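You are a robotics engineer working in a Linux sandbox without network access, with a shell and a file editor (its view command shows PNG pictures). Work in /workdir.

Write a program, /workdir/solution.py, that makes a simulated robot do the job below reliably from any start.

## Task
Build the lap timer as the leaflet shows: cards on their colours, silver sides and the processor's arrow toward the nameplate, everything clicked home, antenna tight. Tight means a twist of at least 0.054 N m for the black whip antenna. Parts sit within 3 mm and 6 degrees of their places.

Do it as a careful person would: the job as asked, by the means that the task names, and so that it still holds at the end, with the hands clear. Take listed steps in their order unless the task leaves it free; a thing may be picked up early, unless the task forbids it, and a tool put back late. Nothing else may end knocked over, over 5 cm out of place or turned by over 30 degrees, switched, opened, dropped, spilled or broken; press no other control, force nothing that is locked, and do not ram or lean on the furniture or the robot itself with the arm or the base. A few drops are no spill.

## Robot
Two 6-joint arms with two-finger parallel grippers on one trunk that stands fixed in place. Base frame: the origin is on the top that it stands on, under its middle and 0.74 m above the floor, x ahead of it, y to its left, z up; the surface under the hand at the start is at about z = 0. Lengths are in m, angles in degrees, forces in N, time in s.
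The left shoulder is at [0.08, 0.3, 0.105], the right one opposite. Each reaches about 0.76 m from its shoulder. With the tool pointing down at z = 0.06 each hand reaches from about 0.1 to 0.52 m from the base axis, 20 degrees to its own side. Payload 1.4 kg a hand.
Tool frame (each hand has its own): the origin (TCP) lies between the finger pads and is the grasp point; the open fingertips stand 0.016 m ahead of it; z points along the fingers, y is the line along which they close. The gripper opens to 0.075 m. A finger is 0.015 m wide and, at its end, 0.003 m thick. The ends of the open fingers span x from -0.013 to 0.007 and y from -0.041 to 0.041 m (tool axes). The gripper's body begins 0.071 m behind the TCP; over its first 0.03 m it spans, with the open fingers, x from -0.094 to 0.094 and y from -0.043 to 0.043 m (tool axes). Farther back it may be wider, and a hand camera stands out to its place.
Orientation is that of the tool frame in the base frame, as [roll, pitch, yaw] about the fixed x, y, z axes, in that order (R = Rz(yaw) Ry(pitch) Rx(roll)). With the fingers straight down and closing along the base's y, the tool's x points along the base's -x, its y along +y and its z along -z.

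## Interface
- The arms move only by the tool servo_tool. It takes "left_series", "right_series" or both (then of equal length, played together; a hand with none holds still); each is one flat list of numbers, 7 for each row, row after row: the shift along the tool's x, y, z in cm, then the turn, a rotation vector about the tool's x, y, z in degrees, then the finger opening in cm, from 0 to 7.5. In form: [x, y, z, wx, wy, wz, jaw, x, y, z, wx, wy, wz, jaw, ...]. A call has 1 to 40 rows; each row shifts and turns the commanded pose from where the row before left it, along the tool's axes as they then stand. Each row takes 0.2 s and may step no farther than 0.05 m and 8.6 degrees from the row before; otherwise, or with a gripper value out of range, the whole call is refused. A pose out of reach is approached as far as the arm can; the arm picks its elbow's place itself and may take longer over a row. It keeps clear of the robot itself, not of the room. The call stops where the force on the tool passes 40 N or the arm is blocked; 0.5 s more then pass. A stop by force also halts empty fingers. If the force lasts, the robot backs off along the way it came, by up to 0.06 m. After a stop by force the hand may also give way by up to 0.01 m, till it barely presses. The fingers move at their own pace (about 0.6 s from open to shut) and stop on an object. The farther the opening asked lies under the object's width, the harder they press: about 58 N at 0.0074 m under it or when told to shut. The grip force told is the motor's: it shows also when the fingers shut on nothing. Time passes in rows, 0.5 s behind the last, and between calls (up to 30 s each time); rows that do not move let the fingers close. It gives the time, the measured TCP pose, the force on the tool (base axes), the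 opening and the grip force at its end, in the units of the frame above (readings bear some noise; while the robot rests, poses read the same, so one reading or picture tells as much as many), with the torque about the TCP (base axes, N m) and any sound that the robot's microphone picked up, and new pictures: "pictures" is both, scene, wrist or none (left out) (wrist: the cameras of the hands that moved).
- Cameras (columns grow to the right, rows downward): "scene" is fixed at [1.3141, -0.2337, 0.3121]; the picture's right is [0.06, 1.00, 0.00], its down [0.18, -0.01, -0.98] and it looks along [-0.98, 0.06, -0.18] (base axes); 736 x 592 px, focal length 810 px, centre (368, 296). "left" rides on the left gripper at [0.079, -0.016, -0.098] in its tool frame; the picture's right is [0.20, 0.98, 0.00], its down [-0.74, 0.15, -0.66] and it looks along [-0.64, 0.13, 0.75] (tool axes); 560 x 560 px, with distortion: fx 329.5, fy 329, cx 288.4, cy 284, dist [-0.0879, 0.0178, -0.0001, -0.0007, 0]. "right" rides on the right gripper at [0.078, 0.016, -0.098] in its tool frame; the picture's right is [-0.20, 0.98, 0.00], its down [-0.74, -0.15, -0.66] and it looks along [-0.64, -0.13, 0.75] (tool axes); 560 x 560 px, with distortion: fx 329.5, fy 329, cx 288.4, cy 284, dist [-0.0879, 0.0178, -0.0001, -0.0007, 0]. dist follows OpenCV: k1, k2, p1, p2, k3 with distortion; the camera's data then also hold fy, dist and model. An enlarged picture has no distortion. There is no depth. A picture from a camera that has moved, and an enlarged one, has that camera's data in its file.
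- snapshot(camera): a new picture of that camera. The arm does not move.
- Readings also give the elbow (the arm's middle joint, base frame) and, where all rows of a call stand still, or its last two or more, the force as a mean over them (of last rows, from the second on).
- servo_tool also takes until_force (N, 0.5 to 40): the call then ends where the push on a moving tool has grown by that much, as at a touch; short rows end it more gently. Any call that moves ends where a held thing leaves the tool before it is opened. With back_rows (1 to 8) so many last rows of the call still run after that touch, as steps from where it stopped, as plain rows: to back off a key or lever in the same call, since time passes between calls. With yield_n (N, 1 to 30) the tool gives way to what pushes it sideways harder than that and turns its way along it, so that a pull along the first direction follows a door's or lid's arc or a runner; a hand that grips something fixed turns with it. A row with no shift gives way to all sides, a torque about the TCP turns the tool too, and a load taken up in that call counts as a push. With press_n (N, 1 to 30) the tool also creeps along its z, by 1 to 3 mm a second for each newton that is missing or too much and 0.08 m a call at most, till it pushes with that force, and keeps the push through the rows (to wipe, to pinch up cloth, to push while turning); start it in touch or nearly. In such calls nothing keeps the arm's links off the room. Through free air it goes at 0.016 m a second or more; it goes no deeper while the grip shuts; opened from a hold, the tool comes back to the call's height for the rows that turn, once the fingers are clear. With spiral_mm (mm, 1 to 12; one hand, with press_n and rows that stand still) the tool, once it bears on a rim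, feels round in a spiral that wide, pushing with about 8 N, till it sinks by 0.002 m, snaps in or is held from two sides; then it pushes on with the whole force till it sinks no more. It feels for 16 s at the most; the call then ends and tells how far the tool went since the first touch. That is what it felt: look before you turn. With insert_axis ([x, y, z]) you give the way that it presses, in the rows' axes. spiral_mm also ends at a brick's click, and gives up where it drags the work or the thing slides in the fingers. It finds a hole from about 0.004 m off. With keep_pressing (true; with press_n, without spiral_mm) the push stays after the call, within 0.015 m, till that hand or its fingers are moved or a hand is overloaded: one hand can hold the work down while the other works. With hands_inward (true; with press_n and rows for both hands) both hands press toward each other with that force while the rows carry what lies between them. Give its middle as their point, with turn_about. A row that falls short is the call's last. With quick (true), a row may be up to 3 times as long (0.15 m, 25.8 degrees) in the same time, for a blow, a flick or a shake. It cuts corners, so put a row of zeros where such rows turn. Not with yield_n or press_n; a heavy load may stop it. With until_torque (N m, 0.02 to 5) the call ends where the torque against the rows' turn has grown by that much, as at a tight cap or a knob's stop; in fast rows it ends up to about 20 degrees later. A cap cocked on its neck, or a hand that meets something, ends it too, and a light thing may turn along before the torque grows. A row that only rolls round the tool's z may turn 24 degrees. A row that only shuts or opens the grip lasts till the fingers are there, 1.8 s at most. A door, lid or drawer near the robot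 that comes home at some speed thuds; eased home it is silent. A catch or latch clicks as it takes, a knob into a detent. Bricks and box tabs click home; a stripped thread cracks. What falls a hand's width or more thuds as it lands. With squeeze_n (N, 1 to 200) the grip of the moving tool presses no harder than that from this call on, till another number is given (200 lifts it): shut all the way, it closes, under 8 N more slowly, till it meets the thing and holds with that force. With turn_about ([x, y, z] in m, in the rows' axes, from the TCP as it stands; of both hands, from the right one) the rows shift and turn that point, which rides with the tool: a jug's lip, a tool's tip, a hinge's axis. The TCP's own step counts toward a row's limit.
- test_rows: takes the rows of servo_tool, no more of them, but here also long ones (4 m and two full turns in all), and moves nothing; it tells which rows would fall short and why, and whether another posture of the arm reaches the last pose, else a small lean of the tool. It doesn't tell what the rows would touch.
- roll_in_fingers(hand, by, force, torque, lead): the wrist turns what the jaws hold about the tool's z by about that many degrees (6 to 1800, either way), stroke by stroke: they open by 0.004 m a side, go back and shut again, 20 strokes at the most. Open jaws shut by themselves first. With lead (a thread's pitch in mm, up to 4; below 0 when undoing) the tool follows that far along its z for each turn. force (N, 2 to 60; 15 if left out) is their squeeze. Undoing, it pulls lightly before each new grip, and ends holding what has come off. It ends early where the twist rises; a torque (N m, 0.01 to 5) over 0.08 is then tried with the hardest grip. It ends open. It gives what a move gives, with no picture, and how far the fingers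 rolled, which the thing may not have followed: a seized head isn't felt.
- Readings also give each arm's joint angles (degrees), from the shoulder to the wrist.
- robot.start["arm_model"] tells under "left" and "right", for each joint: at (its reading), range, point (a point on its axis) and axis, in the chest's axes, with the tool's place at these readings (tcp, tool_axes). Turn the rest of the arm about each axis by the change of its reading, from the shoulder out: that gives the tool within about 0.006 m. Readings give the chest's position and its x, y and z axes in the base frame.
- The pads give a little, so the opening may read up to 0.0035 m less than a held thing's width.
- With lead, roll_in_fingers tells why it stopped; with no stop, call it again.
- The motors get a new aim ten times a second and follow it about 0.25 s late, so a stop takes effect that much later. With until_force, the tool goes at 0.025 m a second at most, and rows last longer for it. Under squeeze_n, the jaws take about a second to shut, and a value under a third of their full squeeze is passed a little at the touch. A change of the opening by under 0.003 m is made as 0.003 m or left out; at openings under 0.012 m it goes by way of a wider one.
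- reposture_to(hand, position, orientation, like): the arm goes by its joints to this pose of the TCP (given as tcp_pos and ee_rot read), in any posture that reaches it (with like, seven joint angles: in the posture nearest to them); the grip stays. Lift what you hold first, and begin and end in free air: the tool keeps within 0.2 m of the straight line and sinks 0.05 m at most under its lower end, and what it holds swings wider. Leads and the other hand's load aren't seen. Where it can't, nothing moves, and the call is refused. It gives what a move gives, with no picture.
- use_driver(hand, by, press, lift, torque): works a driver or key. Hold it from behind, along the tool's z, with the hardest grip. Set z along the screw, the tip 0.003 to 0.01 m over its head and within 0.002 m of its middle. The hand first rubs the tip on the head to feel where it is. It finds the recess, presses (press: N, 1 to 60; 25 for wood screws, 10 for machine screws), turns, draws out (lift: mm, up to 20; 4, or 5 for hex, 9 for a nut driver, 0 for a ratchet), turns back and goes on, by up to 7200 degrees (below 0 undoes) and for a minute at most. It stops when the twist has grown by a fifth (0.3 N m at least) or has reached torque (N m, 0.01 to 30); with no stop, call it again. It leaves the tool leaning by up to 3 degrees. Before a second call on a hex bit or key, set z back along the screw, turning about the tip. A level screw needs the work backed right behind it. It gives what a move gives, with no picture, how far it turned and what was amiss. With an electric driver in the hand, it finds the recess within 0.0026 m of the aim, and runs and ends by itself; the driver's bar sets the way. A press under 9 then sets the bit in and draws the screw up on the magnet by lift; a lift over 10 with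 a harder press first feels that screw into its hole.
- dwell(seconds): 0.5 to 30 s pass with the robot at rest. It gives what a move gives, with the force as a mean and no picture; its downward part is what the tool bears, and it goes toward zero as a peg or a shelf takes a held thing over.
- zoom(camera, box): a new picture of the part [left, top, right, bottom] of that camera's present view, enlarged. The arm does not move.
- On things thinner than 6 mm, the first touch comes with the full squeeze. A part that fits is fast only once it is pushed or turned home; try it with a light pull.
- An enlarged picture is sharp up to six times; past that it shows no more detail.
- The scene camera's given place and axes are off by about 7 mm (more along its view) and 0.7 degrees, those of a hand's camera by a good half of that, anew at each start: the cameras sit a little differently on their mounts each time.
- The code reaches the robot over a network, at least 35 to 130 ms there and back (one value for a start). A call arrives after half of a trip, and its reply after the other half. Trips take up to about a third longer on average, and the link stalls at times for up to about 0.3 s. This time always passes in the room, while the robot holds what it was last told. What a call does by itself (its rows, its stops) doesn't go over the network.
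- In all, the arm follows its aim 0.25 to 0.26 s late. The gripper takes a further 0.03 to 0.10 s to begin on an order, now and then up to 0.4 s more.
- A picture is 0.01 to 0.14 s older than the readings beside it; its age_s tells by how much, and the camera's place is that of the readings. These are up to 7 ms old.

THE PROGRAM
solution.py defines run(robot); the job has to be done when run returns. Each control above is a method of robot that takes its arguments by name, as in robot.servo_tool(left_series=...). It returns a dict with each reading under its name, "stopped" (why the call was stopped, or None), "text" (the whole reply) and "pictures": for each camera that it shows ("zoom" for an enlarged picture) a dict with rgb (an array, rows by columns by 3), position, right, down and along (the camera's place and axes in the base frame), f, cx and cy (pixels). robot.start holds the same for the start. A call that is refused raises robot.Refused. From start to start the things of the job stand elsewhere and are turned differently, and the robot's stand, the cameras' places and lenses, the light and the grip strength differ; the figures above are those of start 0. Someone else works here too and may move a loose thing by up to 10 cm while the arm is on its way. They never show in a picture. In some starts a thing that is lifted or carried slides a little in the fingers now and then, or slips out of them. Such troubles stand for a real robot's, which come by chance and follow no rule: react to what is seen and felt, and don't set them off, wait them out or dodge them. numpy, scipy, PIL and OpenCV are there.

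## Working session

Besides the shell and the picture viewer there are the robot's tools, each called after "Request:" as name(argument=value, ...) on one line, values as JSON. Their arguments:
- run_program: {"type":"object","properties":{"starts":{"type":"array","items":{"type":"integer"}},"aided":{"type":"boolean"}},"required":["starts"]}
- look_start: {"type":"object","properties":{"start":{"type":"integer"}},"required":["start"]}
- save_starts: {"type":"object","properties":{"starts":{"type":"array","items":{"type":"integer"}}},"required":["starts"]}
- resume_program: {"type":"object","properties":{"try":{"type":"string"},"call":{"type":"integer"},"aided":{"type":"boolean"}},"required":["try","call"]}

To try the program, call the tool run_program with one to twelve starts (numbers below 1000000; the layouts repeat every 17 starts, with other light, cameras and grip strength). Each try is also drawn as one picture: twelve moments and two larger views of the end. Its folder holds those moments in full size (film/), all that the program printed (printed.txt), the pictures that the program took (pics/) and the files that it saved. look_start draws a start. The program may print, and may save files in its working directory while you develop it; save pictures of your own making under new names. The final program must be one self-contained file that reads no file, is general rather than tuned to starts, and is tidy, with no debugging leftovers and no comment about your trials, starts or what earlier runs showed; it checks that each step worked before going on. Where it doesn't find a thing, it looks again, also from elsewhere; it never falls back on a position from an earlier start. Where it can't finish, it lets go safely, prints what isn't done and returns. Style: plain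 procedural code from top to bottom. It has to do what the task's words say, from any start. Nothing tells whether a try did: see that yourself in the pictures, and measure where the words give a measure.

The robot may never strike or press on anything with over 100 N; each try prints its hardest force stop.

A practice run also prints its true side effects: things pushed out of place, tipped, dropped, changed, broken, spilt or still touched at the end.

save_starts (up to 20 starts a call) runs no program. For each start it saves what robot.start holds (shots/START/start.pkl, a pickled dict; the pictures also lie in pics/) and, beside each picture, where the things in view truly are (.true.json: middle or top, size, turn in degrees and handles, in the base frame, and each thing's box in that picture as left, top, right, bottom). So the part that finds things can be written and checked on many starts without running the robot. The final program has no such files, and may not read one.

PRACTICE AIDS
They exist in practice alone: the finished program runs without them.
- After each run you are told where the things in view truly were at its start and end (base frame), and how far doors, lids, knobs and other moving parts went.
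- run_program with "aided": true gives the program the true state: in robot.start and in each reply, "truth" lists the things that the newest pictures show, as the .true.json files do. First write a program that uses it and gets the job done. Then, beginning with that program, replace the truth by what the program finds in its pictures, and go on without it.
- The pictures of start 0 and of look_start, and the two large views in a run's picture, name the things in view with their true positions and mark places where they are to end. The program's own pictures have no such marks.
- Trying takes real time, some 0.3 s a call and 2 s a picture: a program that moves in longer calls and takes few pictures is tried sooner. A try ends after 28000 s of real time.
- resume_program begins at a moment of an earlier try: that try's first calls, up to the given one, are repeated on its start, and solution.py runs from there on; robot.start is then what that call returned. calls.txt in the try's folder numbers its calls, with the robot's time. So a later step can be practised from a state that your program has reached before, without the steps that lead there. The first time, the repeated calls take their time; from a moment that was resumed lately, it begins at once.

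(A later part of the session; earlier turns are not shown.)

```bash
cd /workdir; ls; ls src; wc -l src/*.py; cat build.sh; cat src/a_geometry.py
```

```text
build.sh
dev
mont.py
pics
runs
shots
solution.py
src
start0
tab.py
a_geometry.py
b_vision.py
c_motion.py
d_plan.py
e_steps.py
main.py
t_survey.py
   356 src/a_geometry.py
   306 src/b_vision.py
   193 src/c_motion.py
   149 src/d_plan.py
   295 src/e_steps.py
  1299 src/main.py
    45 src/t_survey.py
  2643 total
#!/bin/bash
# build.sh [tail.py]  -> solution.py
cd /workdir/src; cat a_geometry.py b_vision.py c_motion.py d_plan.py e_steps.py > /workdir/src/main.py
cp /workdir/src/main.py /workdir/solution.py
for t in "$@"; do cat /workdir/src/$t >> /workdir/solution.py; done
python3 -c "import ast;ast.parse(open('/workdir/solution.py').read())"; wc -l /workdir/solution.py
"""Builds the lap timer with the right arm, guided by the camera on its hand.

Lengths are in m and angles in degrees; only the tables of shapes are written in mm.
A pose is a 4x4 matrix, and most helpers take whole arrays of poses.
All that the program knows about the robot and the table is kept in the namespace `w`.
A step that finds something amiss raises RuntimeError and is then taken up again.
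"""
from itertools import product
from types import SimpleNamespace

import cv2
import numpy as np
from numpy.linalg import inv, norm
from scipy import ndimage, sparse
from scipy.sparse.csgraph import dijkstra
from scipy.spatial import ConvexHull
from scipy.spatial.transform import Rotation

X, Y, Z = range(3)
MM = 0.001


# ---------------------------------------------------------------------------------------- poses

def shift(x=0.0, y=0.0, z=0.0):
    offset = np.stack(np.broadcast_arrays(x, y, z), -1)
    T = np.tile(np.eye(4), offset.shape[:-1] + (1, 1))
    T[..., :3, 3] = offset
    return T


def spin(axis, angle):
    angle = np.radians(angle)
    T = shift(np.zeros(angle.shape))
    i, j = (axis + 1) % 3, (axis + 2) % 3
    T[..., i, i] = T[..., j, j] = np.cos(angle)
    T[..., j, i], T[..., i, j] = np.sin(angle), -np.sin(angle)
    return T


def frame(position, axes):
    T = shift(*position)
    T[:3, :3] = axes
    return T


def apply(T, points):
    return points @ T[..., :3, :3].swapaxes(-1, -2) + T[..., None, :3, 3]


def twist(T):
    """A pose as six numbers: its shift and its rotation vector."""
    return np.r_[T[:3, 3], Rotation.from_matrix(T[:3, :3]).as_rotvec(degrees=True)]


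def untwist(x):
    return frame(x[:3], Rotation.from_rotvec(x[3:], degrees=True).as_matrix())


def adjoint(T):
    """Carries small twists from the frame T into the frame in which T is given."""
    R = T[:3, :3]
    return np.block([[R, np.radians(np.cross(T[:3, 3], R.T).T)], [np.zeros((3, 3)), R]])


def heading(T):
    return np.degrees(np.arctan2(T[..., 1, 0], T[..., 0, 0]))


def slant(T):
    """How far a pose's z axis leans from upright."""
    return np.degrees(np.arccos(np.clip(T[..., 2, 2], -1, 1)))


def level(T):
    return shift(T[0, 3], T[1, 3]) @ spin(Z, heading(T))


# ------------------------------------------------------------------------------------------ arm

SHOULDER = np.array([0.06, -0.3, 0.105])
REACH_OUT, UPPER_ARM, FOREARM, CRANK, WRIST = 0.02, 0.264, 0.2523, 13.77, 0.074
TOOL = shift(0.044, 0, 0.1663)
LOWEST = np.array([-148, -88, 26, -88, 2, -118])
HIGHEST = np.array([173, 118, 175, 88, 178, 118])


def links(q):
    """The frames of the elbow, the wrist and the tool at the joint angles q."""
    q = np.moveaxis(q, -1, 0)
    shoulder = shift(*SHOULDER) @ spin(Z, q[0]) @ shift(REACH_OUT) @ spin(Y, q[1])
    elbow = shoulder @ shift(z=UPPER_ARM) @ spin(Y, q[2] - CRANK)
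    wrist = elbow @ shift(z=FOREARM) @ spin(Y, q[3] + CRANK)
    return elbow, wrist, wrist @ shift(z=WRIST) @ spin(X, q[4] - 90) @ spin(Z, q[5]) @ TOOL


def tool_at(q):
    return links(q)[2]


def joints(T):
    """The joint angles for a tool pose; out of reach, the elbow comes out straight."""
    x, y, z = np.moveaxis((T @ inv(TOOL))[..., :3, 3] - SHOULDER, -1, 0)
    pan = np.arctan2(y, x)
    R = spin(Z, -np.degrees(pan)) @ T
    pitch = np.arctan2(R[..., 0, 2], R[..., 2, 2]) % (2 * np.pi)
    out, up = np.hypot(x, y) - REACH_OUT - WRIST * np.sin(pitch), z - WRIST * np.cos(pitch)
    bend = np.arccos(np.clip((out**2 + up**2 - UPPER_ARM**2 - FOREARM**2) / (2 * UPPER_ARM * FOREARM), -1, 1))
    lift = np.arctan2(out, up) - np.arctan2(FOREARM * np.sin(bend), UPPER_ARM + FOREARM * np.cos(bend))
    q = [pan, lift, bend, pitch - lift - bend,
         np.arccos(np.clip(R[..., 1, 2], -1, 1)), np.arctan2(R[..., 1, 0], R[..., 1, 1])]
    return np.degrees(np.stack(q, -1)) + (0, 0, CRANK, -CRANK, 0, 0)


def slack(T):
    """How many degrees the joints keep from their limits at a tool pose."""
    q = joints(T)
    return np.minimum(q - LOWEST, HIGHEST - q).min(-1)


def polar(T):
    """Distance and bearing of a pose from the shoulder, seen from above."""
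    x, y = T[..., 0, 3] - SHOULDER[0], T[..., 1, 3] - SHOULDER[1]
    return np.hypot(x, y), np.degrees(np.arctan2(y, x))


def downward(yaw, lean=0):
    """The tool pointing down, its fingers leaning toward the direction yaw."""
    return spin(Z, yaw) @ spin(Y, 180 - np.asarray(lean))


def within_reach(T):
    """The tool pose T, leaned outward no more than the wrist's range demands."""
    outward = shift(*T[:3, 3]) @ spin(Z, polar(T)[1])
    options = outward @ spin(Y, -np.arange(0, 40, 1.5)) @ inv(outward) @ T
    return options[np.argmax(np.minimum(slack(options), 3))]


# --------------------------------------------------------------------------------------- shapes

def solid(corners, paint):
    points = np.array(corners, float) * MM
    return SimpleNamespace(points=points, planes=np.unique(ConvexHull(points).equations.round(7), axis=0), paint=paint)


def block(centre, size, heights, paint, bevel=0.0):
    middle, half = np.array([*centre, np.mean(heights)]), np.array([*size, np.ptp(heights)]) / 2
    return solid([middle + (half - cut) * sign
                  for sign in product((-1, 1), repeat=3) for cut in bevel * (1 - np.eye(3))], paint)


def cone(centre, radii, heights, paint, sides=16):
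    angles = np.arange(sides) * 2 * np.pi / sides
    return solid([(centre[0] + r * np.sin(a), centre[1] + r * np.cos(a), z)
                  for r, z in zip(radii, heights) for a in angles], paint)


def decal(corners, height, paint):
    return solid([(x, y, z) for x, y in corners for z in (height - 0.02, height + 0.03)], paint)


def patch(centre, size, height, paint):
    return decal(centre + np.array(list(product((-0.5, 0.5), repeat=2))) * size, height, paint)


def moved(T, solids):
    back = inv(T)
    return [SimpleNamespace(points=apply(T, s.points), planes=s.planes @ back, paint=s.paint) for s in solids]


def corners(solids):
    return np.vstack([s.points for s in solids])


def grid(solids, step):
    """Points that fill the box around some solids."""
    low, high = corners(solids).min(0), corners(solids).max(0)
    return np.array(list(product(*(np.linspace(a, b, int((b - a) / step) + 2) for a, b in zip(low, high)))))


def card(colour):
    return [block((0, 1.9), (27.75, 4), (6.3, 31), colour, 0.3), block((0, 0), (27.85, 8), (30.2, 36), colour, 0.5),
            block((0, -2.05), (25.9, 3.9), (6.3, 28.9), 'silver'), block((0, 0), (24, 4), (0, 6.3), 'black')]


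def hand_shape(opening):
    """The fingers' four sections on either side, from the tips up, and then the gripper's body."""
    cuts = [(16, -5.1, 5.3, 0.3, 3), (6.2, -12.8, 5.75, -0.1, 4.5), (-12, -28.7, 6.35, 0.6, 7.3),
            (-25, -40, 6.35, 1.2, 13), (-45, -94, 6.35, 3, 27), (-62, -94, 8, 3, 40)]
    fingers = [solid([(x, side * (opening / MM / 2 + y), z) for z, back, front, inner, outer in pair
                      for x, y in ((back, inner), (back, inner + 2), (front, inner), (front, outer))], 'hidden')
               for pair in zip(cuts, cuts[1:]) for side in (-1, 1)]
    return fingers + [block((-42, 0), (104, 96), (-160, -60), 'hidden')]


# Each thing's frame lies at the middle of its foot. The base has its nameplate toward -y and the
# antenna toward +x; a part that sits right in it is turned the same way.
SLOTS = {'red': (-70, 19), 'blue': (-24, 19), 'yellow': (-24, -19), 'green': (-70, -19)}
PORT, STUD = (81.1, -26.05), (81.1, 24.1)
LEAFLET_FACE = shift(0, -0.0965) @ spin(X, 60)
SHAPES = {
    'base': [
        *(patch((x, y - 1.55), (38.1, 25.15), 23, colour) for colour, (x, y) in SLOTS.items()),
        *(block(slot, (29.6, 9.6), (23, 29.8), 'black') for slot in SLOTS.values()),
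        block((0, 0), (210, 100), (0, 15.6), 'grey', 1.9),
        solid([(-23 + i * (71.5 - cut), j * (40.5 - cut), z) for i, j in product((-1, 1), repeat=2)
               for cut, z in ((0, 15.6), (0, 19.85), (2.5, 23))], 'dark'),
        block((26, 0), (13.2, 50), (23, 29.8), 'black'), decal([(18.9, -31), (33.3, -31), (26.1, -37.1)], 23, 'white'),
        *(patch((26.1 + side * 16.3, 0), (0.64, 59.6), 23, 'white') for side in (-1, 1)),
        *(patch((26.1, side * 29.8), (32.6, 0.64), 23, 'white') for side in (-1, 1)),
        block(PORT, (18.4, 11), (15.6, 26), 'black'),
        cone(STUD, (3.3, 3.3), (15.6, 24.5), 'yellow'), cone(STUD, (5.75, 5.75), (15.6, 18.2), 'yellow', 6)],
    'card stand': [block((0, 0), (200, 40), (0, 6), 'dark', 1.2),
                   *(block((x, 0), (31, 10.6), (6, 12.6), 'black') for x in (-75, -25, 25, 75))],
    'parts stand': [block((0, 0), (200, 66), (0, 6.1), 'dark', 1.2), block((-5, 0), (19.5, 12.2), (6.1, 18), 'black'),
                    block((58, 0), (13.6, 51.5), (6.1, 12.9), 'black')],
    'leaflet': [
        *moved(LEAFLET_FACE, [
            *(patch((119 + 0.69 * x, 48 + 0.69 * y), (27, 18), 0.2, colour)
              for colour, (x, y) in zip(SLOTS, ((-91, 19), (-46, 19), (-46, -19), (-91, -19)))),
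            patch((103, 48.5), (144, 69), 0.1, 'dark'),
            decal([(-159, 47), (-140, 74), (-42, 42), (-55, 12)], 0.1, 'dark'),
            decal([(-196, 218), (-183, 245), (-104, 222), (-115, 197)], 0.1, 'dark')]),
        solid([(x, y, z) for x in (-210, 210) for y, z in ((-96.5, 0), (56.5, 265), (96.5, 0))], 'white')],
    **{colour + ' card': card(colour) for colour in SLOTS},
    'processor': [block((0, 0), (29.8, 56), (5.9, 10.1), 'purple', 0.2), block((0, 6), (30, 35.7), (10.1, 20), 'black'),
                  decal([(-8.2, -15), (8.2, -15), (0, -26.4)], 10.1, 'white'), block((0, 0), (8, 44), (0, 5.9), 'black')],
    'cover': [block((0, 0), (54.7, 13.3), (52.5, 70), 'teal', 1.9), block((0, 0), (150, 88), (0, 52.5), 'clear'),
              *(block((0, side * 44), (150, 0.85), (0, 4.1), 'dark') for side in (-1, 1)),
              *(block((side * 74.6, 0), (0.85, 88.8), (0, 4.1), 'dark') for side in (-1, 1))],
    'log stick': [block((0, 0), (17.5, 8.8), (11.5, 45), 'orange', 1.15), block((0, 0), (12, 4.5), (0, 11.5), 'silver')],
    'antenna': [cone((0, 0), (5.56, 3.9), (20.3, 106), 'black'), cone((0, 0), (8.05, 8.05), (0, 20.3), 'black')]}
FLAT = ('leaflet', 'base', 'card stand', 'parts stand')
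STANDS = {'green card': ('card stand', 25, 7), 'red card': ('card stand', -25, 7), 'blue card': ('card stand', 75, 7),
          'yellow card': ('card stand', -75, 7), 'log stick': ('parts stand', -5, 7), 'antenna': ('parts stand', -68, 6)}
MAST_AND_SHOULDER = [cone((0, 0), (55, 55), (0, 700), 'hidden'), cone(SHOULDER[:2] / MM, (70, 70), (0, 120), 'hidden')]
IDLE_HAND = [block((0, 0), (210, 100), (-260, 20), 'hidden')]


def grasps(grips, leans):
    """Tool poses on a thing, and its width there, for grips given as (x, y, z, closing direction, width)."""
    options = [(shift(x * MM, y * MM, z * MM) @ downward(yaw + flip, lean) @ shift(z=-10 * MM), width * MM)
               for (x, y, z, yaw, width), flip, lean in product(grips, (0, 180), leans)]
    return np.array([pose for pose, _ in options]), np.array([width for _, width in options])


def part(seat, entry, grips, rests, lean, turns=(0,), spare=16):
    """entry: how deep it goes in; rests: how it may lie on the table, as turns about x and y;
    lean: how far the hand may lean to put it in; turns: how it may be turned in its seat;
    spare: how much wider than the part the fingers open."""
    poses, widths = grasps(grips, np.arange(-180, 180, 7.5))
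    return SimpleNamespace(seats=shift(*np.array(seat) * MM) @ spin(Z, turns), entry=entry * MM, grasps=poses, widths=widths,
                           rests=np.array([spin(X, a) @ spin(Y, b) for a, b in rests]), lean=lean, spare=spare * MM)


# The parts, in the leaflet's order.
PARTS = {
    **{colour + ' card': part((*slot, 24.5), 5.3, [(0, 0, 30, 0, 8), (0, 0, 30, 90, 28)], [(90, 0), (-90, 0)], 50)
       for colour, slot in SLOTS.items()},
    'processor': part((26, 0, 24.2), 5.6, [(0, 4, 13, 90, 30), (0, 6, 18, 0, 35.7)],
                      [(0, 0), (0, 90), (0, -90), (180, 0)], 10),
    'cover': part((-23, 0, 15.6), 7.4, [(0, 0, 63, 0, 13.3), (0, 0, 63, 90, 54.7)], [(0, 0)], 16, (0, 180)),
    'log stick': part((*PORT, 17.7), 8.3, [(0, 0, 39, 0, 8.8), (0, 0, 39, 90, 17.5)], [(90, 0), (-90, 0)], 50),
    'antenna': part((*STUD, 19.5), 5, [(0, 0, 56, yaw, 9.6) for yaw in (0, 45, 90, 135)], [(90, 0)], 50,
                    np.arange(0, 360, 30), 36)}
BASE_GRASPS, BASE_WIDTHS = grasps(
    [(26, 0, 30.5, 90, 13.2), (26, 0, 30.5, 0, 50), (*PORT, 25, 0, 11), (-23, 0, 78.6, 0, 13.3), (-23, 0, 78.6, 90, 54.7),
     *((*slot, 30.5, yaw, width) for slot in SLOTS.values() for yaw, width in ((0, 9.6), (90, 29.6)))],
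    np.arange(-60, 61, 7.5))

# The hand as balls (x, y, z, radius); those of a finger move out with the opening.
FINGER = [(x, r, z, r) for z, r, row in (
    (14, 2, (-3, 3)), (9, 2.5, (-8, -2, 3)), (3, 3, (-12, -5, 2)), (-5, 4, (-19, -9, 1)), (-14, 5, (-26, -13, 0)),
    (-25, 8, (-34, -17, -1)), (-37, 12, (-60, -40, -20, -3)), (-52, 18, (-82, -56, -30, -6))) for x in row]
BODY = [*((x, y, -85, 36) for x in (-68, -20) for y in (-22, 22)), (-44, 0, -125, 52), (-44, 0, -170, 50),
        (87, 18, -108, 26), (45, 10, -112, 28)]
BALLS = np.array(FINGER + [(x, -y, z, r) for x, y, z, r in FINGER] + BODY) * MM
SPREAD = np.outer(np.repeat([0.5, -0.5, 0], [len(FINGER), len(FINGER), len(BODY)]), (0, 1, 0, 0))


def placed(T, balls):
    centres = apply(T, balls[..., :3])
    return np.concatenate([centres, np.broadcast_to(balls[..., 3:], centres.shape[:-1] + (1,))], -1)


def hand_balls(T, opening):
    return placed(T, BALLS + np.asarray(opening)[..., None, None] * SPREAD)


def clearance(balls, solids, enough):
    """The least distance of each set of balls from the solids, told up to `enough`."""
    flat = balls.reshape(-1, 4)
    gaps = np.full(len(flat), enough)
    low, high = (flat[:, :3] - flat[:, 3:] - enough).T.copy(), (flat[:, :3] + flat[:, 3:] + enough).T.copy()
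    for s in solids:
        near = np.flatnonzero(((low < s.points.max(0)[:, None]) & (high > s.points.min(0)[:, None])).all(0))
        distance = (flat[near, :3] @ s.planes[:, :3].T + s.planes[:, 3]).max(1) - flat[near, 3]
        gaps[near] = np.minimum(gaps[near], distance)
    return gaps.reshape(balls.shape[:-1]).min(-1)


def headroom(balls):
    """The least height of each set of balls over the table."""
    return (balls[..., 2] - balls[..., 3]).min(-1)


# -------------------------------------------------------------------------- what is known so far

def read_pose(reply, hand='right'):
    return frame(reply[hand + '_tcp_pos'], Rotation.from_euler('xyz', reply[hand + '_ee_rot'], degrees=True).as_matrix())


def unrolled(T):
    """The frame of the arm's last link before the roll; in it, the readings' error changes least."""
    return T @ shift(-TOOL[0, 3]) @ spin(Z, -joints(T)[5])


def corrected(T, error):
    link = unrolled(T)
    return link @ error @ inv(link) @ T


def tool_pose(w):
    """Where the tool truly is, as far as the pictures have shown."""
    return corrected(read_pose(w.reply), w.error)


def pose_of(w, name):
    if name == 'table':
        return np.eye(4)
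    if name == 'hand':
        return tool_pose(w)
    return pose_of(w, w.carrier[name]) @ w.local[name]


def assign(w, name, carrier, T):
    w.carrier[name], w.local[name] = carrier, inv(pose_of(w, carrier)) @ T


def riders(w, name):
    return [other for other, carrier in w.carrier.items() if carrier == name]


def assembly(w, name):
    """A thing with all that it carries, in its own frame."""
    return SHAPES[name] + [s for rider in riders(w, name) for s in moved(w.local[rider], SHAPES[rider])]


def surroundings(w, *left_out):
    """All that has been found, but for the things named and what they carry."""
    names = [name for name, carrier in w.carrier.items()
             if name not in left_out and carrier not in left_out and (carrier in w.carrier or carrier not in FLAT)]
    return (MAST_AND_SHOULDER + moved(read_pose(w.reply, 'left'), IDLE_HAND)
            + [s for name in names for s in moved(pose_of(w, name), SHAPES[name])])
```

```bash
cd /workdir; cat src/b_vision.py
```

```text
# --------------------------------------------------------------------------------------- seeing

HUES = {'red': (-2, 13, 0.22), 'orange': (19, 10, 0.3), 'yellow': (47, 14, 0.25), 'green': (130, 28, 0.17),
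        'teal': (184, 16, 0.2), 'blue': (220, 15, 0.27), 'purple': (270, 24, 0.22)}  # hue, its leeway, saturation
GREYS = {'black': 0, 'dark': 0.5, 'grey': 2, 'white': 3, 'table': 3}
GOOD_FIT = 0.45


def camera_pose(shot):
    return frame(shot['position'], np.transpose([shot['right'], shot['down'], shot['along']]))


def table_colour(rgb):
    pixels = rgb[::4, ::4].reshape(-1, 3).astype(float)
    bright = pixels.mean(1)
    return np.median(pixels[(np.ptp(pixels, axis=1) < 0.3 * bright) & (bright > 0.7 * np.percentile(bright, 97))], 0)


def picture(w, points=None, margin=0.0):
    """A picture of some points with a margin around them, or of all in view, with a map for each colour."""
    lens = w.robot.start['pictures']['right']
    size = lens['rgb'].shape[0]
    middle, half = np.full(2, size / 2), size / 2
    if points is not None:
        seen = apply(inv(tool_pose(w) @ w.mount), points)
        rays = np.clip(seen[:, :2] / np.maximum(seen[:, 2:], 0.02), -1.1, 1.1)
        r2 = (rays**2).sum(1, keepdims=True)
        pixels = rays * (1 + lens['dist'][0] * r2 + lens['dist'][1] * r2**2) * lens['f'] + (lens['cx'], lens['cy'])
        pixels = np.clip(pixels, 0, size)
        half = np.clip(np.ptp(pixels, axis=0).max() / 2 + 4 + margin / norm(seen.mean(0)) * lens['f'], size / 12, half)
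        middle = np.clip((pixels.min(0) + pixels.max(0)) / 2, half, size - half)
    reply = w.robot.zoom(camera='right', box=[int(edge) for edge in (*(middle - half), *(middle + half))])
    w.reply, shot = {**w.reply, **reply}, reply['pictures']['zoom']
    rgb = cv2.GaussianBlur((shot['rgb'] * w.white.mean() / w.white).astype(np.float32), (0, 0), 0.7)
    hue = cv2.cvtColor(rgb, cv2.COLOR_RGB2HSV)[..., 0]
    saturation = np.ptp(rgb, axis=2) / (rgb.max(2) + 20)
    maps = {name: np.clip((saturation - least) / 0.1 + 0.5, 0, 1)
            * np.clip((leeway - np.abs((hue - centre + 180) % 360 - 180)) / 5 + 0.5, 0, 1)
            for name, (centre, leeway, least) in HUES.items()}
    maps['light'] = np.log((rgb.mean(2) + 10) / np.float32(w.white.mean() + 10))
    return SimpleNamespace(rgb=rgb, maps=maps, f=shot['f'], centre=np.array([shot['cx'], shot['cy']]),
                           reading=read_pose(w.reply), camera=tool_pose(w) @ w.mount,
                           hand=moved(inv(w.mount), hand_shape(w.reply['right_finger_gap'])))


def project(view, points):
    return points[..., :2] / points[..., 2:] * view.f + view.centre


def sight_lines(view, pixels):
    return np.c_[(pixels - view.centre) / view.f, np.ones(len(pixels))]


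def sample(image, pixels):
    return cv2.remap(image, pixels.astype(np.float32), None, cv2.INTER_LINEAR, borderMode=cv2.BORDER_REPLICATE)


def cast(view, scene, pixels):
    """Which solid of a scene, given in the camera's frame, shows at each pixel (-1: none), and how far off."""
    rays = sight_lines(view, pixels)
    hit, depth = np.full(len(rays), -1), np.full(len(rays), np.inf)
    for index, s in enumerate(scene):
        along = rays @ s.planes[:, :3].T
        crossing = -s.planes[:, 3] / np.where(along == 0, 1e-12, along)
        enter, leave = np.where(along < 0, crossing, 0).max(1), np.where(along >= 0, crossing, np.inf).min(1)
        nearer = (enter < leave) & (enter < depth)
        hit[nearer], depth[nearer] = index, enter[nearer]
    return hit, depth


def backdrop(view, solids):
    """The hand and those of the solids that come into a picture, in the camera's frame."""
    edge = sight_lines(view, np.array([(0, 0), view.rgb.shape[1::-1]]))[:, :2]

    def in_view(p):
        return ((p[:, :2] > edge[0] * p[:, 2:]).any(0) & (p[:, :2] < edge[1] * p[:, 2:]).any(0)).all()

    return [s for s in view.hand + moved(inv(view.camera), solids) if s.paint != 'clear' and in_view(s.points)]


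def contrast(inside, outside):
    """The map in which the edge between two paints shows, and by what factor the step is to be taken."""
    if inside in HUES:
        return inside, 1
    if outside in HUES:
        return outside, -1
    if inside in GREYS and outside in GREYS:
        return 'light', 2 * np.sign(GREYS[inside] - GREYS[outside])
    return 'light', 0


def outline(view, T, solids, others, step):
    """Points on the edges that a thing at T should show, with their pixels, normals and contrasts."""
    own = [s for s in moved(inv(view.camera) @ T, solids) if s.paint != 'clear']
    points, normals, owner = [np.zeros((0, 3))], [np.zeros((0, 2))], []
    for index, s in enumerate(own):
        if s.points[:, 2].min() < 0.02:
            continue
        pixels = project(view, s.points)
        a = cv2.convexHull(pixels.astype(np.float32), returnPoints=False)[:, 0]
        b = np.roll(a, -1)
        sides = pixels[b] - pixels[a]
        length = norm(sides, axis=1)
        ends = np.r_[0, np.cumsum(length)]
        at = np.arange(step / 2, ends[-1], step)
        k = np.searchsorted(ends, at) - 1
        t = (at - ends[k]) / length[k] * s.points[a[k], 2]
        t = (t / (t + (ends[k + 1] - at) / length[k] * s.points[b[k], 2]))[:, None]
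        points.append(s.points[a[k]] * (1 - t) + s.points[b[k]] * t)
        normals.append(sides[k, ::-1] * (1, -1) / length[k, None])
        owner += [index] * len(k)
    points, normals, owner = np.vstack(points), np.vstack(normals), np.array(owner, int)
    pixels = project(view, points)
    shown = ((pixels > 4) & (pixels < view.rgb.shape[0] - 5)).all(1)
    points, normals, owner, pixels = points[shown], normals[shown], owner[shown], pixels[shown]
    paints = np.array([s.paint for s in own + others] + ['table'])
    (inner, inner_depth), (outer, outer_depth) = (cast(view, own + others, pixels + d * normals) for d in (-1.5, 2.5))
    depth = points[:, 2]
    contrasts = [contrast(a, b) for a, b in zip(paints[owner], paints[outer])]
    cues, factors = np.array([c for c, _ in contrasts], str), np.array([f for _, f in contrasts], float)
    keep = ((paints[inner] == paints[owner]) & (paints[outer] != paints[owner]) & (factors != 0)
            & (outer_depth > depth * (1 - 6 / view.f) - MM)
            & (inner_depth > depth - np.where(inner == owner, 0.03, 2 * MM)))
    return SimpleNamespace(points=apply(inv(T) @ view.camera, points[keep]), pixels=pixels[keep], normals=normals[keep],
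                           cues=cues[keep], factors=factors[keep], depth=depth[keep])


def edge_offsets(view, edges, reach):
    """How far along its normal each edge truly lies, in pixels, and whether it shows at all."""
    steps = np.arange(-reach - 4, reach + 5)
    lines = edges.pixels[:, None] + edges.normals[:, None] * steps[:, None]
    profile = np.zeros(lines.shape[:2])
    for cue in set(edges.cues):
        these = edges.cues == cue
        profile[these] = sample(view.maps[cue], lines[these]) * edges.factors[these, None]
    drop = (profile[:, 2:-6] + profile[:, 3:-5] - profile[:, 5:-3] - profile[:, 6:-2]) / 2
    best = np.argmax(np.tanh(drop) * (1 - 0.4 * (steps[4:-4] / reach)**2), 1)
    every = np.arange(len(best))
    rgb = sample(view.rgb, lines)[every[:, None], best[:, None] + np.arange(1, 8)]
    across = rgb[:, :1] - rgb[:, -1:]
    share = np.clip(((rgb - rgb[:, -1:]) * across).sum(2) / ((across**2).sum(2) + 1e-3), 0, 1)
    slope = np.maximum(share[:, :-1] - share[:, 1:], 0)**2 + 1e-9
    return best - reach + slope @ (np.arange(6) - 2.5) / slope.sum(1), drop[every, best] > 0.3


def slide(view, T, solids, others, span):
    """Shifts a thing across the picture, by up to span, to where its edges agree best; also tells how well."""
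    edges = outline(view, T, solids, others, 9)
    if len(edges.points) < 8:
        return T, 0.0
    scale = np.median(edges.depth) / view.f
    stride = max(2, int(span / scale / 10))
    offsets = np.array(list(product(np.arange(-10, 11) * stride, repeat=2)))
    score = np.zeros(len(offsets))
    for cue in set(edges.cues):
        these = edges.cues == cue
        blurred = cv2.blur(view.maps[cue], (stride | 1, stride | 1))
        inner, outer = (sample(blurred, (edges.pixels[these] + d * edges.normals[these])[:, None] + offsets)
                        for d in (-stride, stride))
        score += np.tanh((inner - outer) * edges.factors[these, None]).sum(0)
    best = np.argmax(score * (1 - 0.1 * (offsets**2).sum(1) / (10 * stride)**2))
    return shift(*view.camera[:3, :2] @ offsets[best] * scale) @ T, score[best] / (len(edges.points) + 10)


def fit(view, T, solids, others, expected, leeway):
    """Moves a thing from T until its edges lie on those in the picture; also tells what share of them do.

    The columns of leeway are the twists by which it may well differ from the expected pose.
    """
    prior = inv(leeway @ leeway.T + np.diag([1e-9] * 3 + [1e-3] * 3))
    for reach in (20, 10, 5, 3):
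        edges = outline(view, T, solids, others, 5)
        if len(edges.points) < 12:
            return T, 0.0
        offsets, shown = edge_offsets(view, edges, reach)
        if shown.sum() < 12:
            return T, 0.0
        points, normals = edges.points[shown], edges.normals[shown]
        goal = ((edges.pixels * edges.normals).sum(1) + offsets)[shown]
        for turn in range(6):
            relative = inv(view.camera) @ T
            seen = apply(relative, points)
            miss = goal - (project(view, seen) * normals).sum(1)
            slope = np.c_[normals, -(normals * seen[:, :2]).sum(1) / seen[:, 2]] * view.f / seen[:, 2:] @ relative[:3, :3]
            slope = np.c_[slope, np.radians(np.cross(points, slope))]
            noise = max(0.6, 1.2 * np.median(np.abs(miss)), (reach - 3) * 0.6 * 0.7**turn)
            weighted = slope.T / (1 + (miss / noise)**2)**2 / (3 * noise)**2
            T = T @ untwist(np.linalg.solve(weighted @ slope + prior, weighted @ miss + prior @ twist(inv(T) @ expected)))
    close = np.abs(miss) < np.maximum(1.5, 0.3 * MM * view.f / seen[:, 2])
    return T, close.sum() / len(shown)


def calibrate(w):
    """Finds how the camera sits on the hand, from where it sees the open fingers."""
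    tool, fingers = tool_pose(w), hand_shape(w.reply['right_finger_gap'])
    tips = [SimpleNamespace(points=s.points, planes=s.planes, paint='black') for s in fingers[:4]]
    view = picture(w, apply(tool, corners(tips)), 0.015)
    others = view.hand[4:]
    start, _ = slide(view, tool, tips, others, 0.01)
    seen, _ = fit(view, start, tips, others, tool, np.diag([4 * MM] * 3 + [0.3] * 3))
    w.mount = inv(seen) @ tool @ w.mount


def leeway(w, name, T, doubt):
    """By what twists a thing may seem to differ from T: six for its own moves, then six for the arm's error."""
    at_tool = adjoint(inv(T) @ tool_pose(w))
    if w.carrier.get(name) == 'hand':
        return np.c_[at_tool * np.array([1, 0.5, 1, 300, 1500, 300]) * doubt, np.zeros((6, 6))]
    if name in FLAT:
        own = np.array([1, 1, 0, 0, 0, 400]) * doubt
    else:
        tip = min(doubt * (300 if name == 'cover' else 1000), 12)
        own = np.array([doubt, doubt, doubt / 2, tip, tip, min(doubt * 1000, 12)])
    upright = adjoint(frame((0, 0, 0), T[:3, :3].T))
    return np.c_[upright * own, at_tool * np.array([6 * MM] * 3 + [1.5] * 3) * w.drift]


def register(w, name, expected, seen, leeways):
    """Takes in a sighting: shares the surprise between the thing's place and the arm's error."""
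    carrier = w.carrier.get(name, 'table')
    if carrier == 'hand':
        assign(w, name, carrier, seen)
        return
    shares = np.linalg.pinv(leeways) @ twist(inv(expected) @ seen)
    T = seen @ untwist(-leeways[:, 6:] @ shares[6:])
    if carrier == 'table':
        foot = apply(T, corners(SHAPES[name]))[:, 2].min()
        T = level(T) if name in FLAT else shift(z=-foot if foot < 0.01 else 0) @ T
    reading = read_pose(w.reply)
    link = unrolled(reading)
    w.error = inv(link) @ T @ inv(seen) @ tool_pose(w) @ inv(reading) @ link
    w.drift = 0.15 if name in FLAT else max(0.15, 0.6 * w.drift)
    assign(w, name, carrier, T)


def look(w, name, doubt=1 * MM, focus=None):
    """Measures a thing that should be within about `doubt` of where it is believed; tells whether it is there."""
    T, solids = pose_of(w, name), assembly(w, name)
    points = apply(T, corners(solids) if focus is None else focus)
    span = 2.5 * doubt
    if w.carrier[name] != 'hand':
        span += w.drift * (0.012 + 0.05 * norm(points.mean(0) - tool_pose(w)[:3, 3]))
    view = picture(w, points, span)
    others, leeways = backdrop(view, surroundings(w, name)), leeway(w, name, T, doubt)
    seen, quality = fit(view, T, solids, others, T, leeways)
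    if quality < 0.8:
        start, _ = slide(view, T, solids, others, span)
        seen, quality = max((seen, quality), fit(view, start, solids, others, T, leeways), key=lambda result: result[1])
    if quality >= GOOD_FIT:
        register(w, name, T, seen, leeways)
    return quality >= GOOD_FIT


def attitudes(name):
    """All ways in which a thing may stand or lie on the table."""
    rests = [np.eye(4)]
    if name in PARTS:
        rests += [rest for rest in PARTS[name].rests if slant(rest) > 1]
    if name in ('processor', 'cover'):
        rests += [spin(axis, tip) for axis in (X, Y) for tip in ((-45, -20, 20, 45) if name == 'processor' else (-20, 20))]
    yaws = np.arange(0, 180 if name == 'cover' else 360, 10 if name in FLAT else 15)
    poses = (spin(Z, yaws)[:, None] @ np.array(rests)).reshape(-1, 4, 4)
    return shift(z=-apply(poses, corners(SHAPES[name]))[..., 2].min(-1)) @ poses


def spots(view, mark, others):
    """Sight lines to the blobs that could be a certain solid on the table, the likeliest first."""
    mask = view.maps[mark.paint] > 0.5 if mark.paint in HUES else view.maps['light'] < -0.7
    count, _, stats, middles = cv2.connectedComponentsWithStats(cv2.morphologyEx(
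        mask.astype(np.uint8), cv2.MORPH_CLOSE, np.ones((5, 5), np.uint8)))
    paints = np.array([s.paint for s in others] + ['table'])[cast(view, others, middles[1:])[0]]
    rays = sight_lines(view, middles[1:]) @ view.camera[:3, :3].T
    depth = (mark.points[:, 2].mean() - view.camera[2, 3]) / np.minimum(rays[:, 2], -1e-3)
    size = np.sqrt(stats[1:, cv2.CC_STAT_AREA] / np.prod(np.sort(np.ptp(mark.points, axis=0))[1:])) * depth / view.f
    reach = norm((view.camera[:3, 3] + rays * depth[:, None] - SHOULDER)[:, :2], axis=1)
    likely = (size > 0.25) & (size < 1.7) & (reach < 0.95) & (stats[1:, cv2.CC_STAT_AREA] > 12)
    likely &= ~np.isin(paints, ['hidden', mark.paint])
    return rays[likely][np.argsort(np.abs(size[likely] - 0.8))][:4]


def find(w, name, overview):
    """Looks for a thing anywhere in the present view; tells whether it has been found."""
    solids, known = assembly(w, name), surroundings(w, name)
    mark = next((s for s in solids if s.paint in HUES), solids[0])
    poses = attitudes(name)
    marks = apply(poses, mark.points).mean(1)
    for ray in spots(overview, mark, backdrop(overview, known)):
        eye = overview.camera[:3, 3]
        offsets = eye + ray * ((marks[:, 2:] - eye[2]) / ray[2]) - marks
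        guesses = shift(*offsets.T) @ poses
        view = picture(w, apply(guesses, corners(solids)).reshape(-1, 3), 0.01)
        others = backdrop(view, known)
        trials = sorted((slide(view, T, solids, others, 0.02) for T in guesses), key=lambda trial: -trial[1])
        results = []
        for T, _ in trials[:4]:
            T = level(T) if name in FLAT else T
            leeways = leeway(w, name, T, 0.025)
            results.append((T, leeways, *fit(view, T, solids, others, T, leeways)))
        T, leeways, seen, quality = max(results, key=lambda result: result[3])
        if quality > GOOD_FIT + 0.1:
            w.carrier[name] = 'table'
            register(w, name, T, seen, leeways)
            return True
    return False
```

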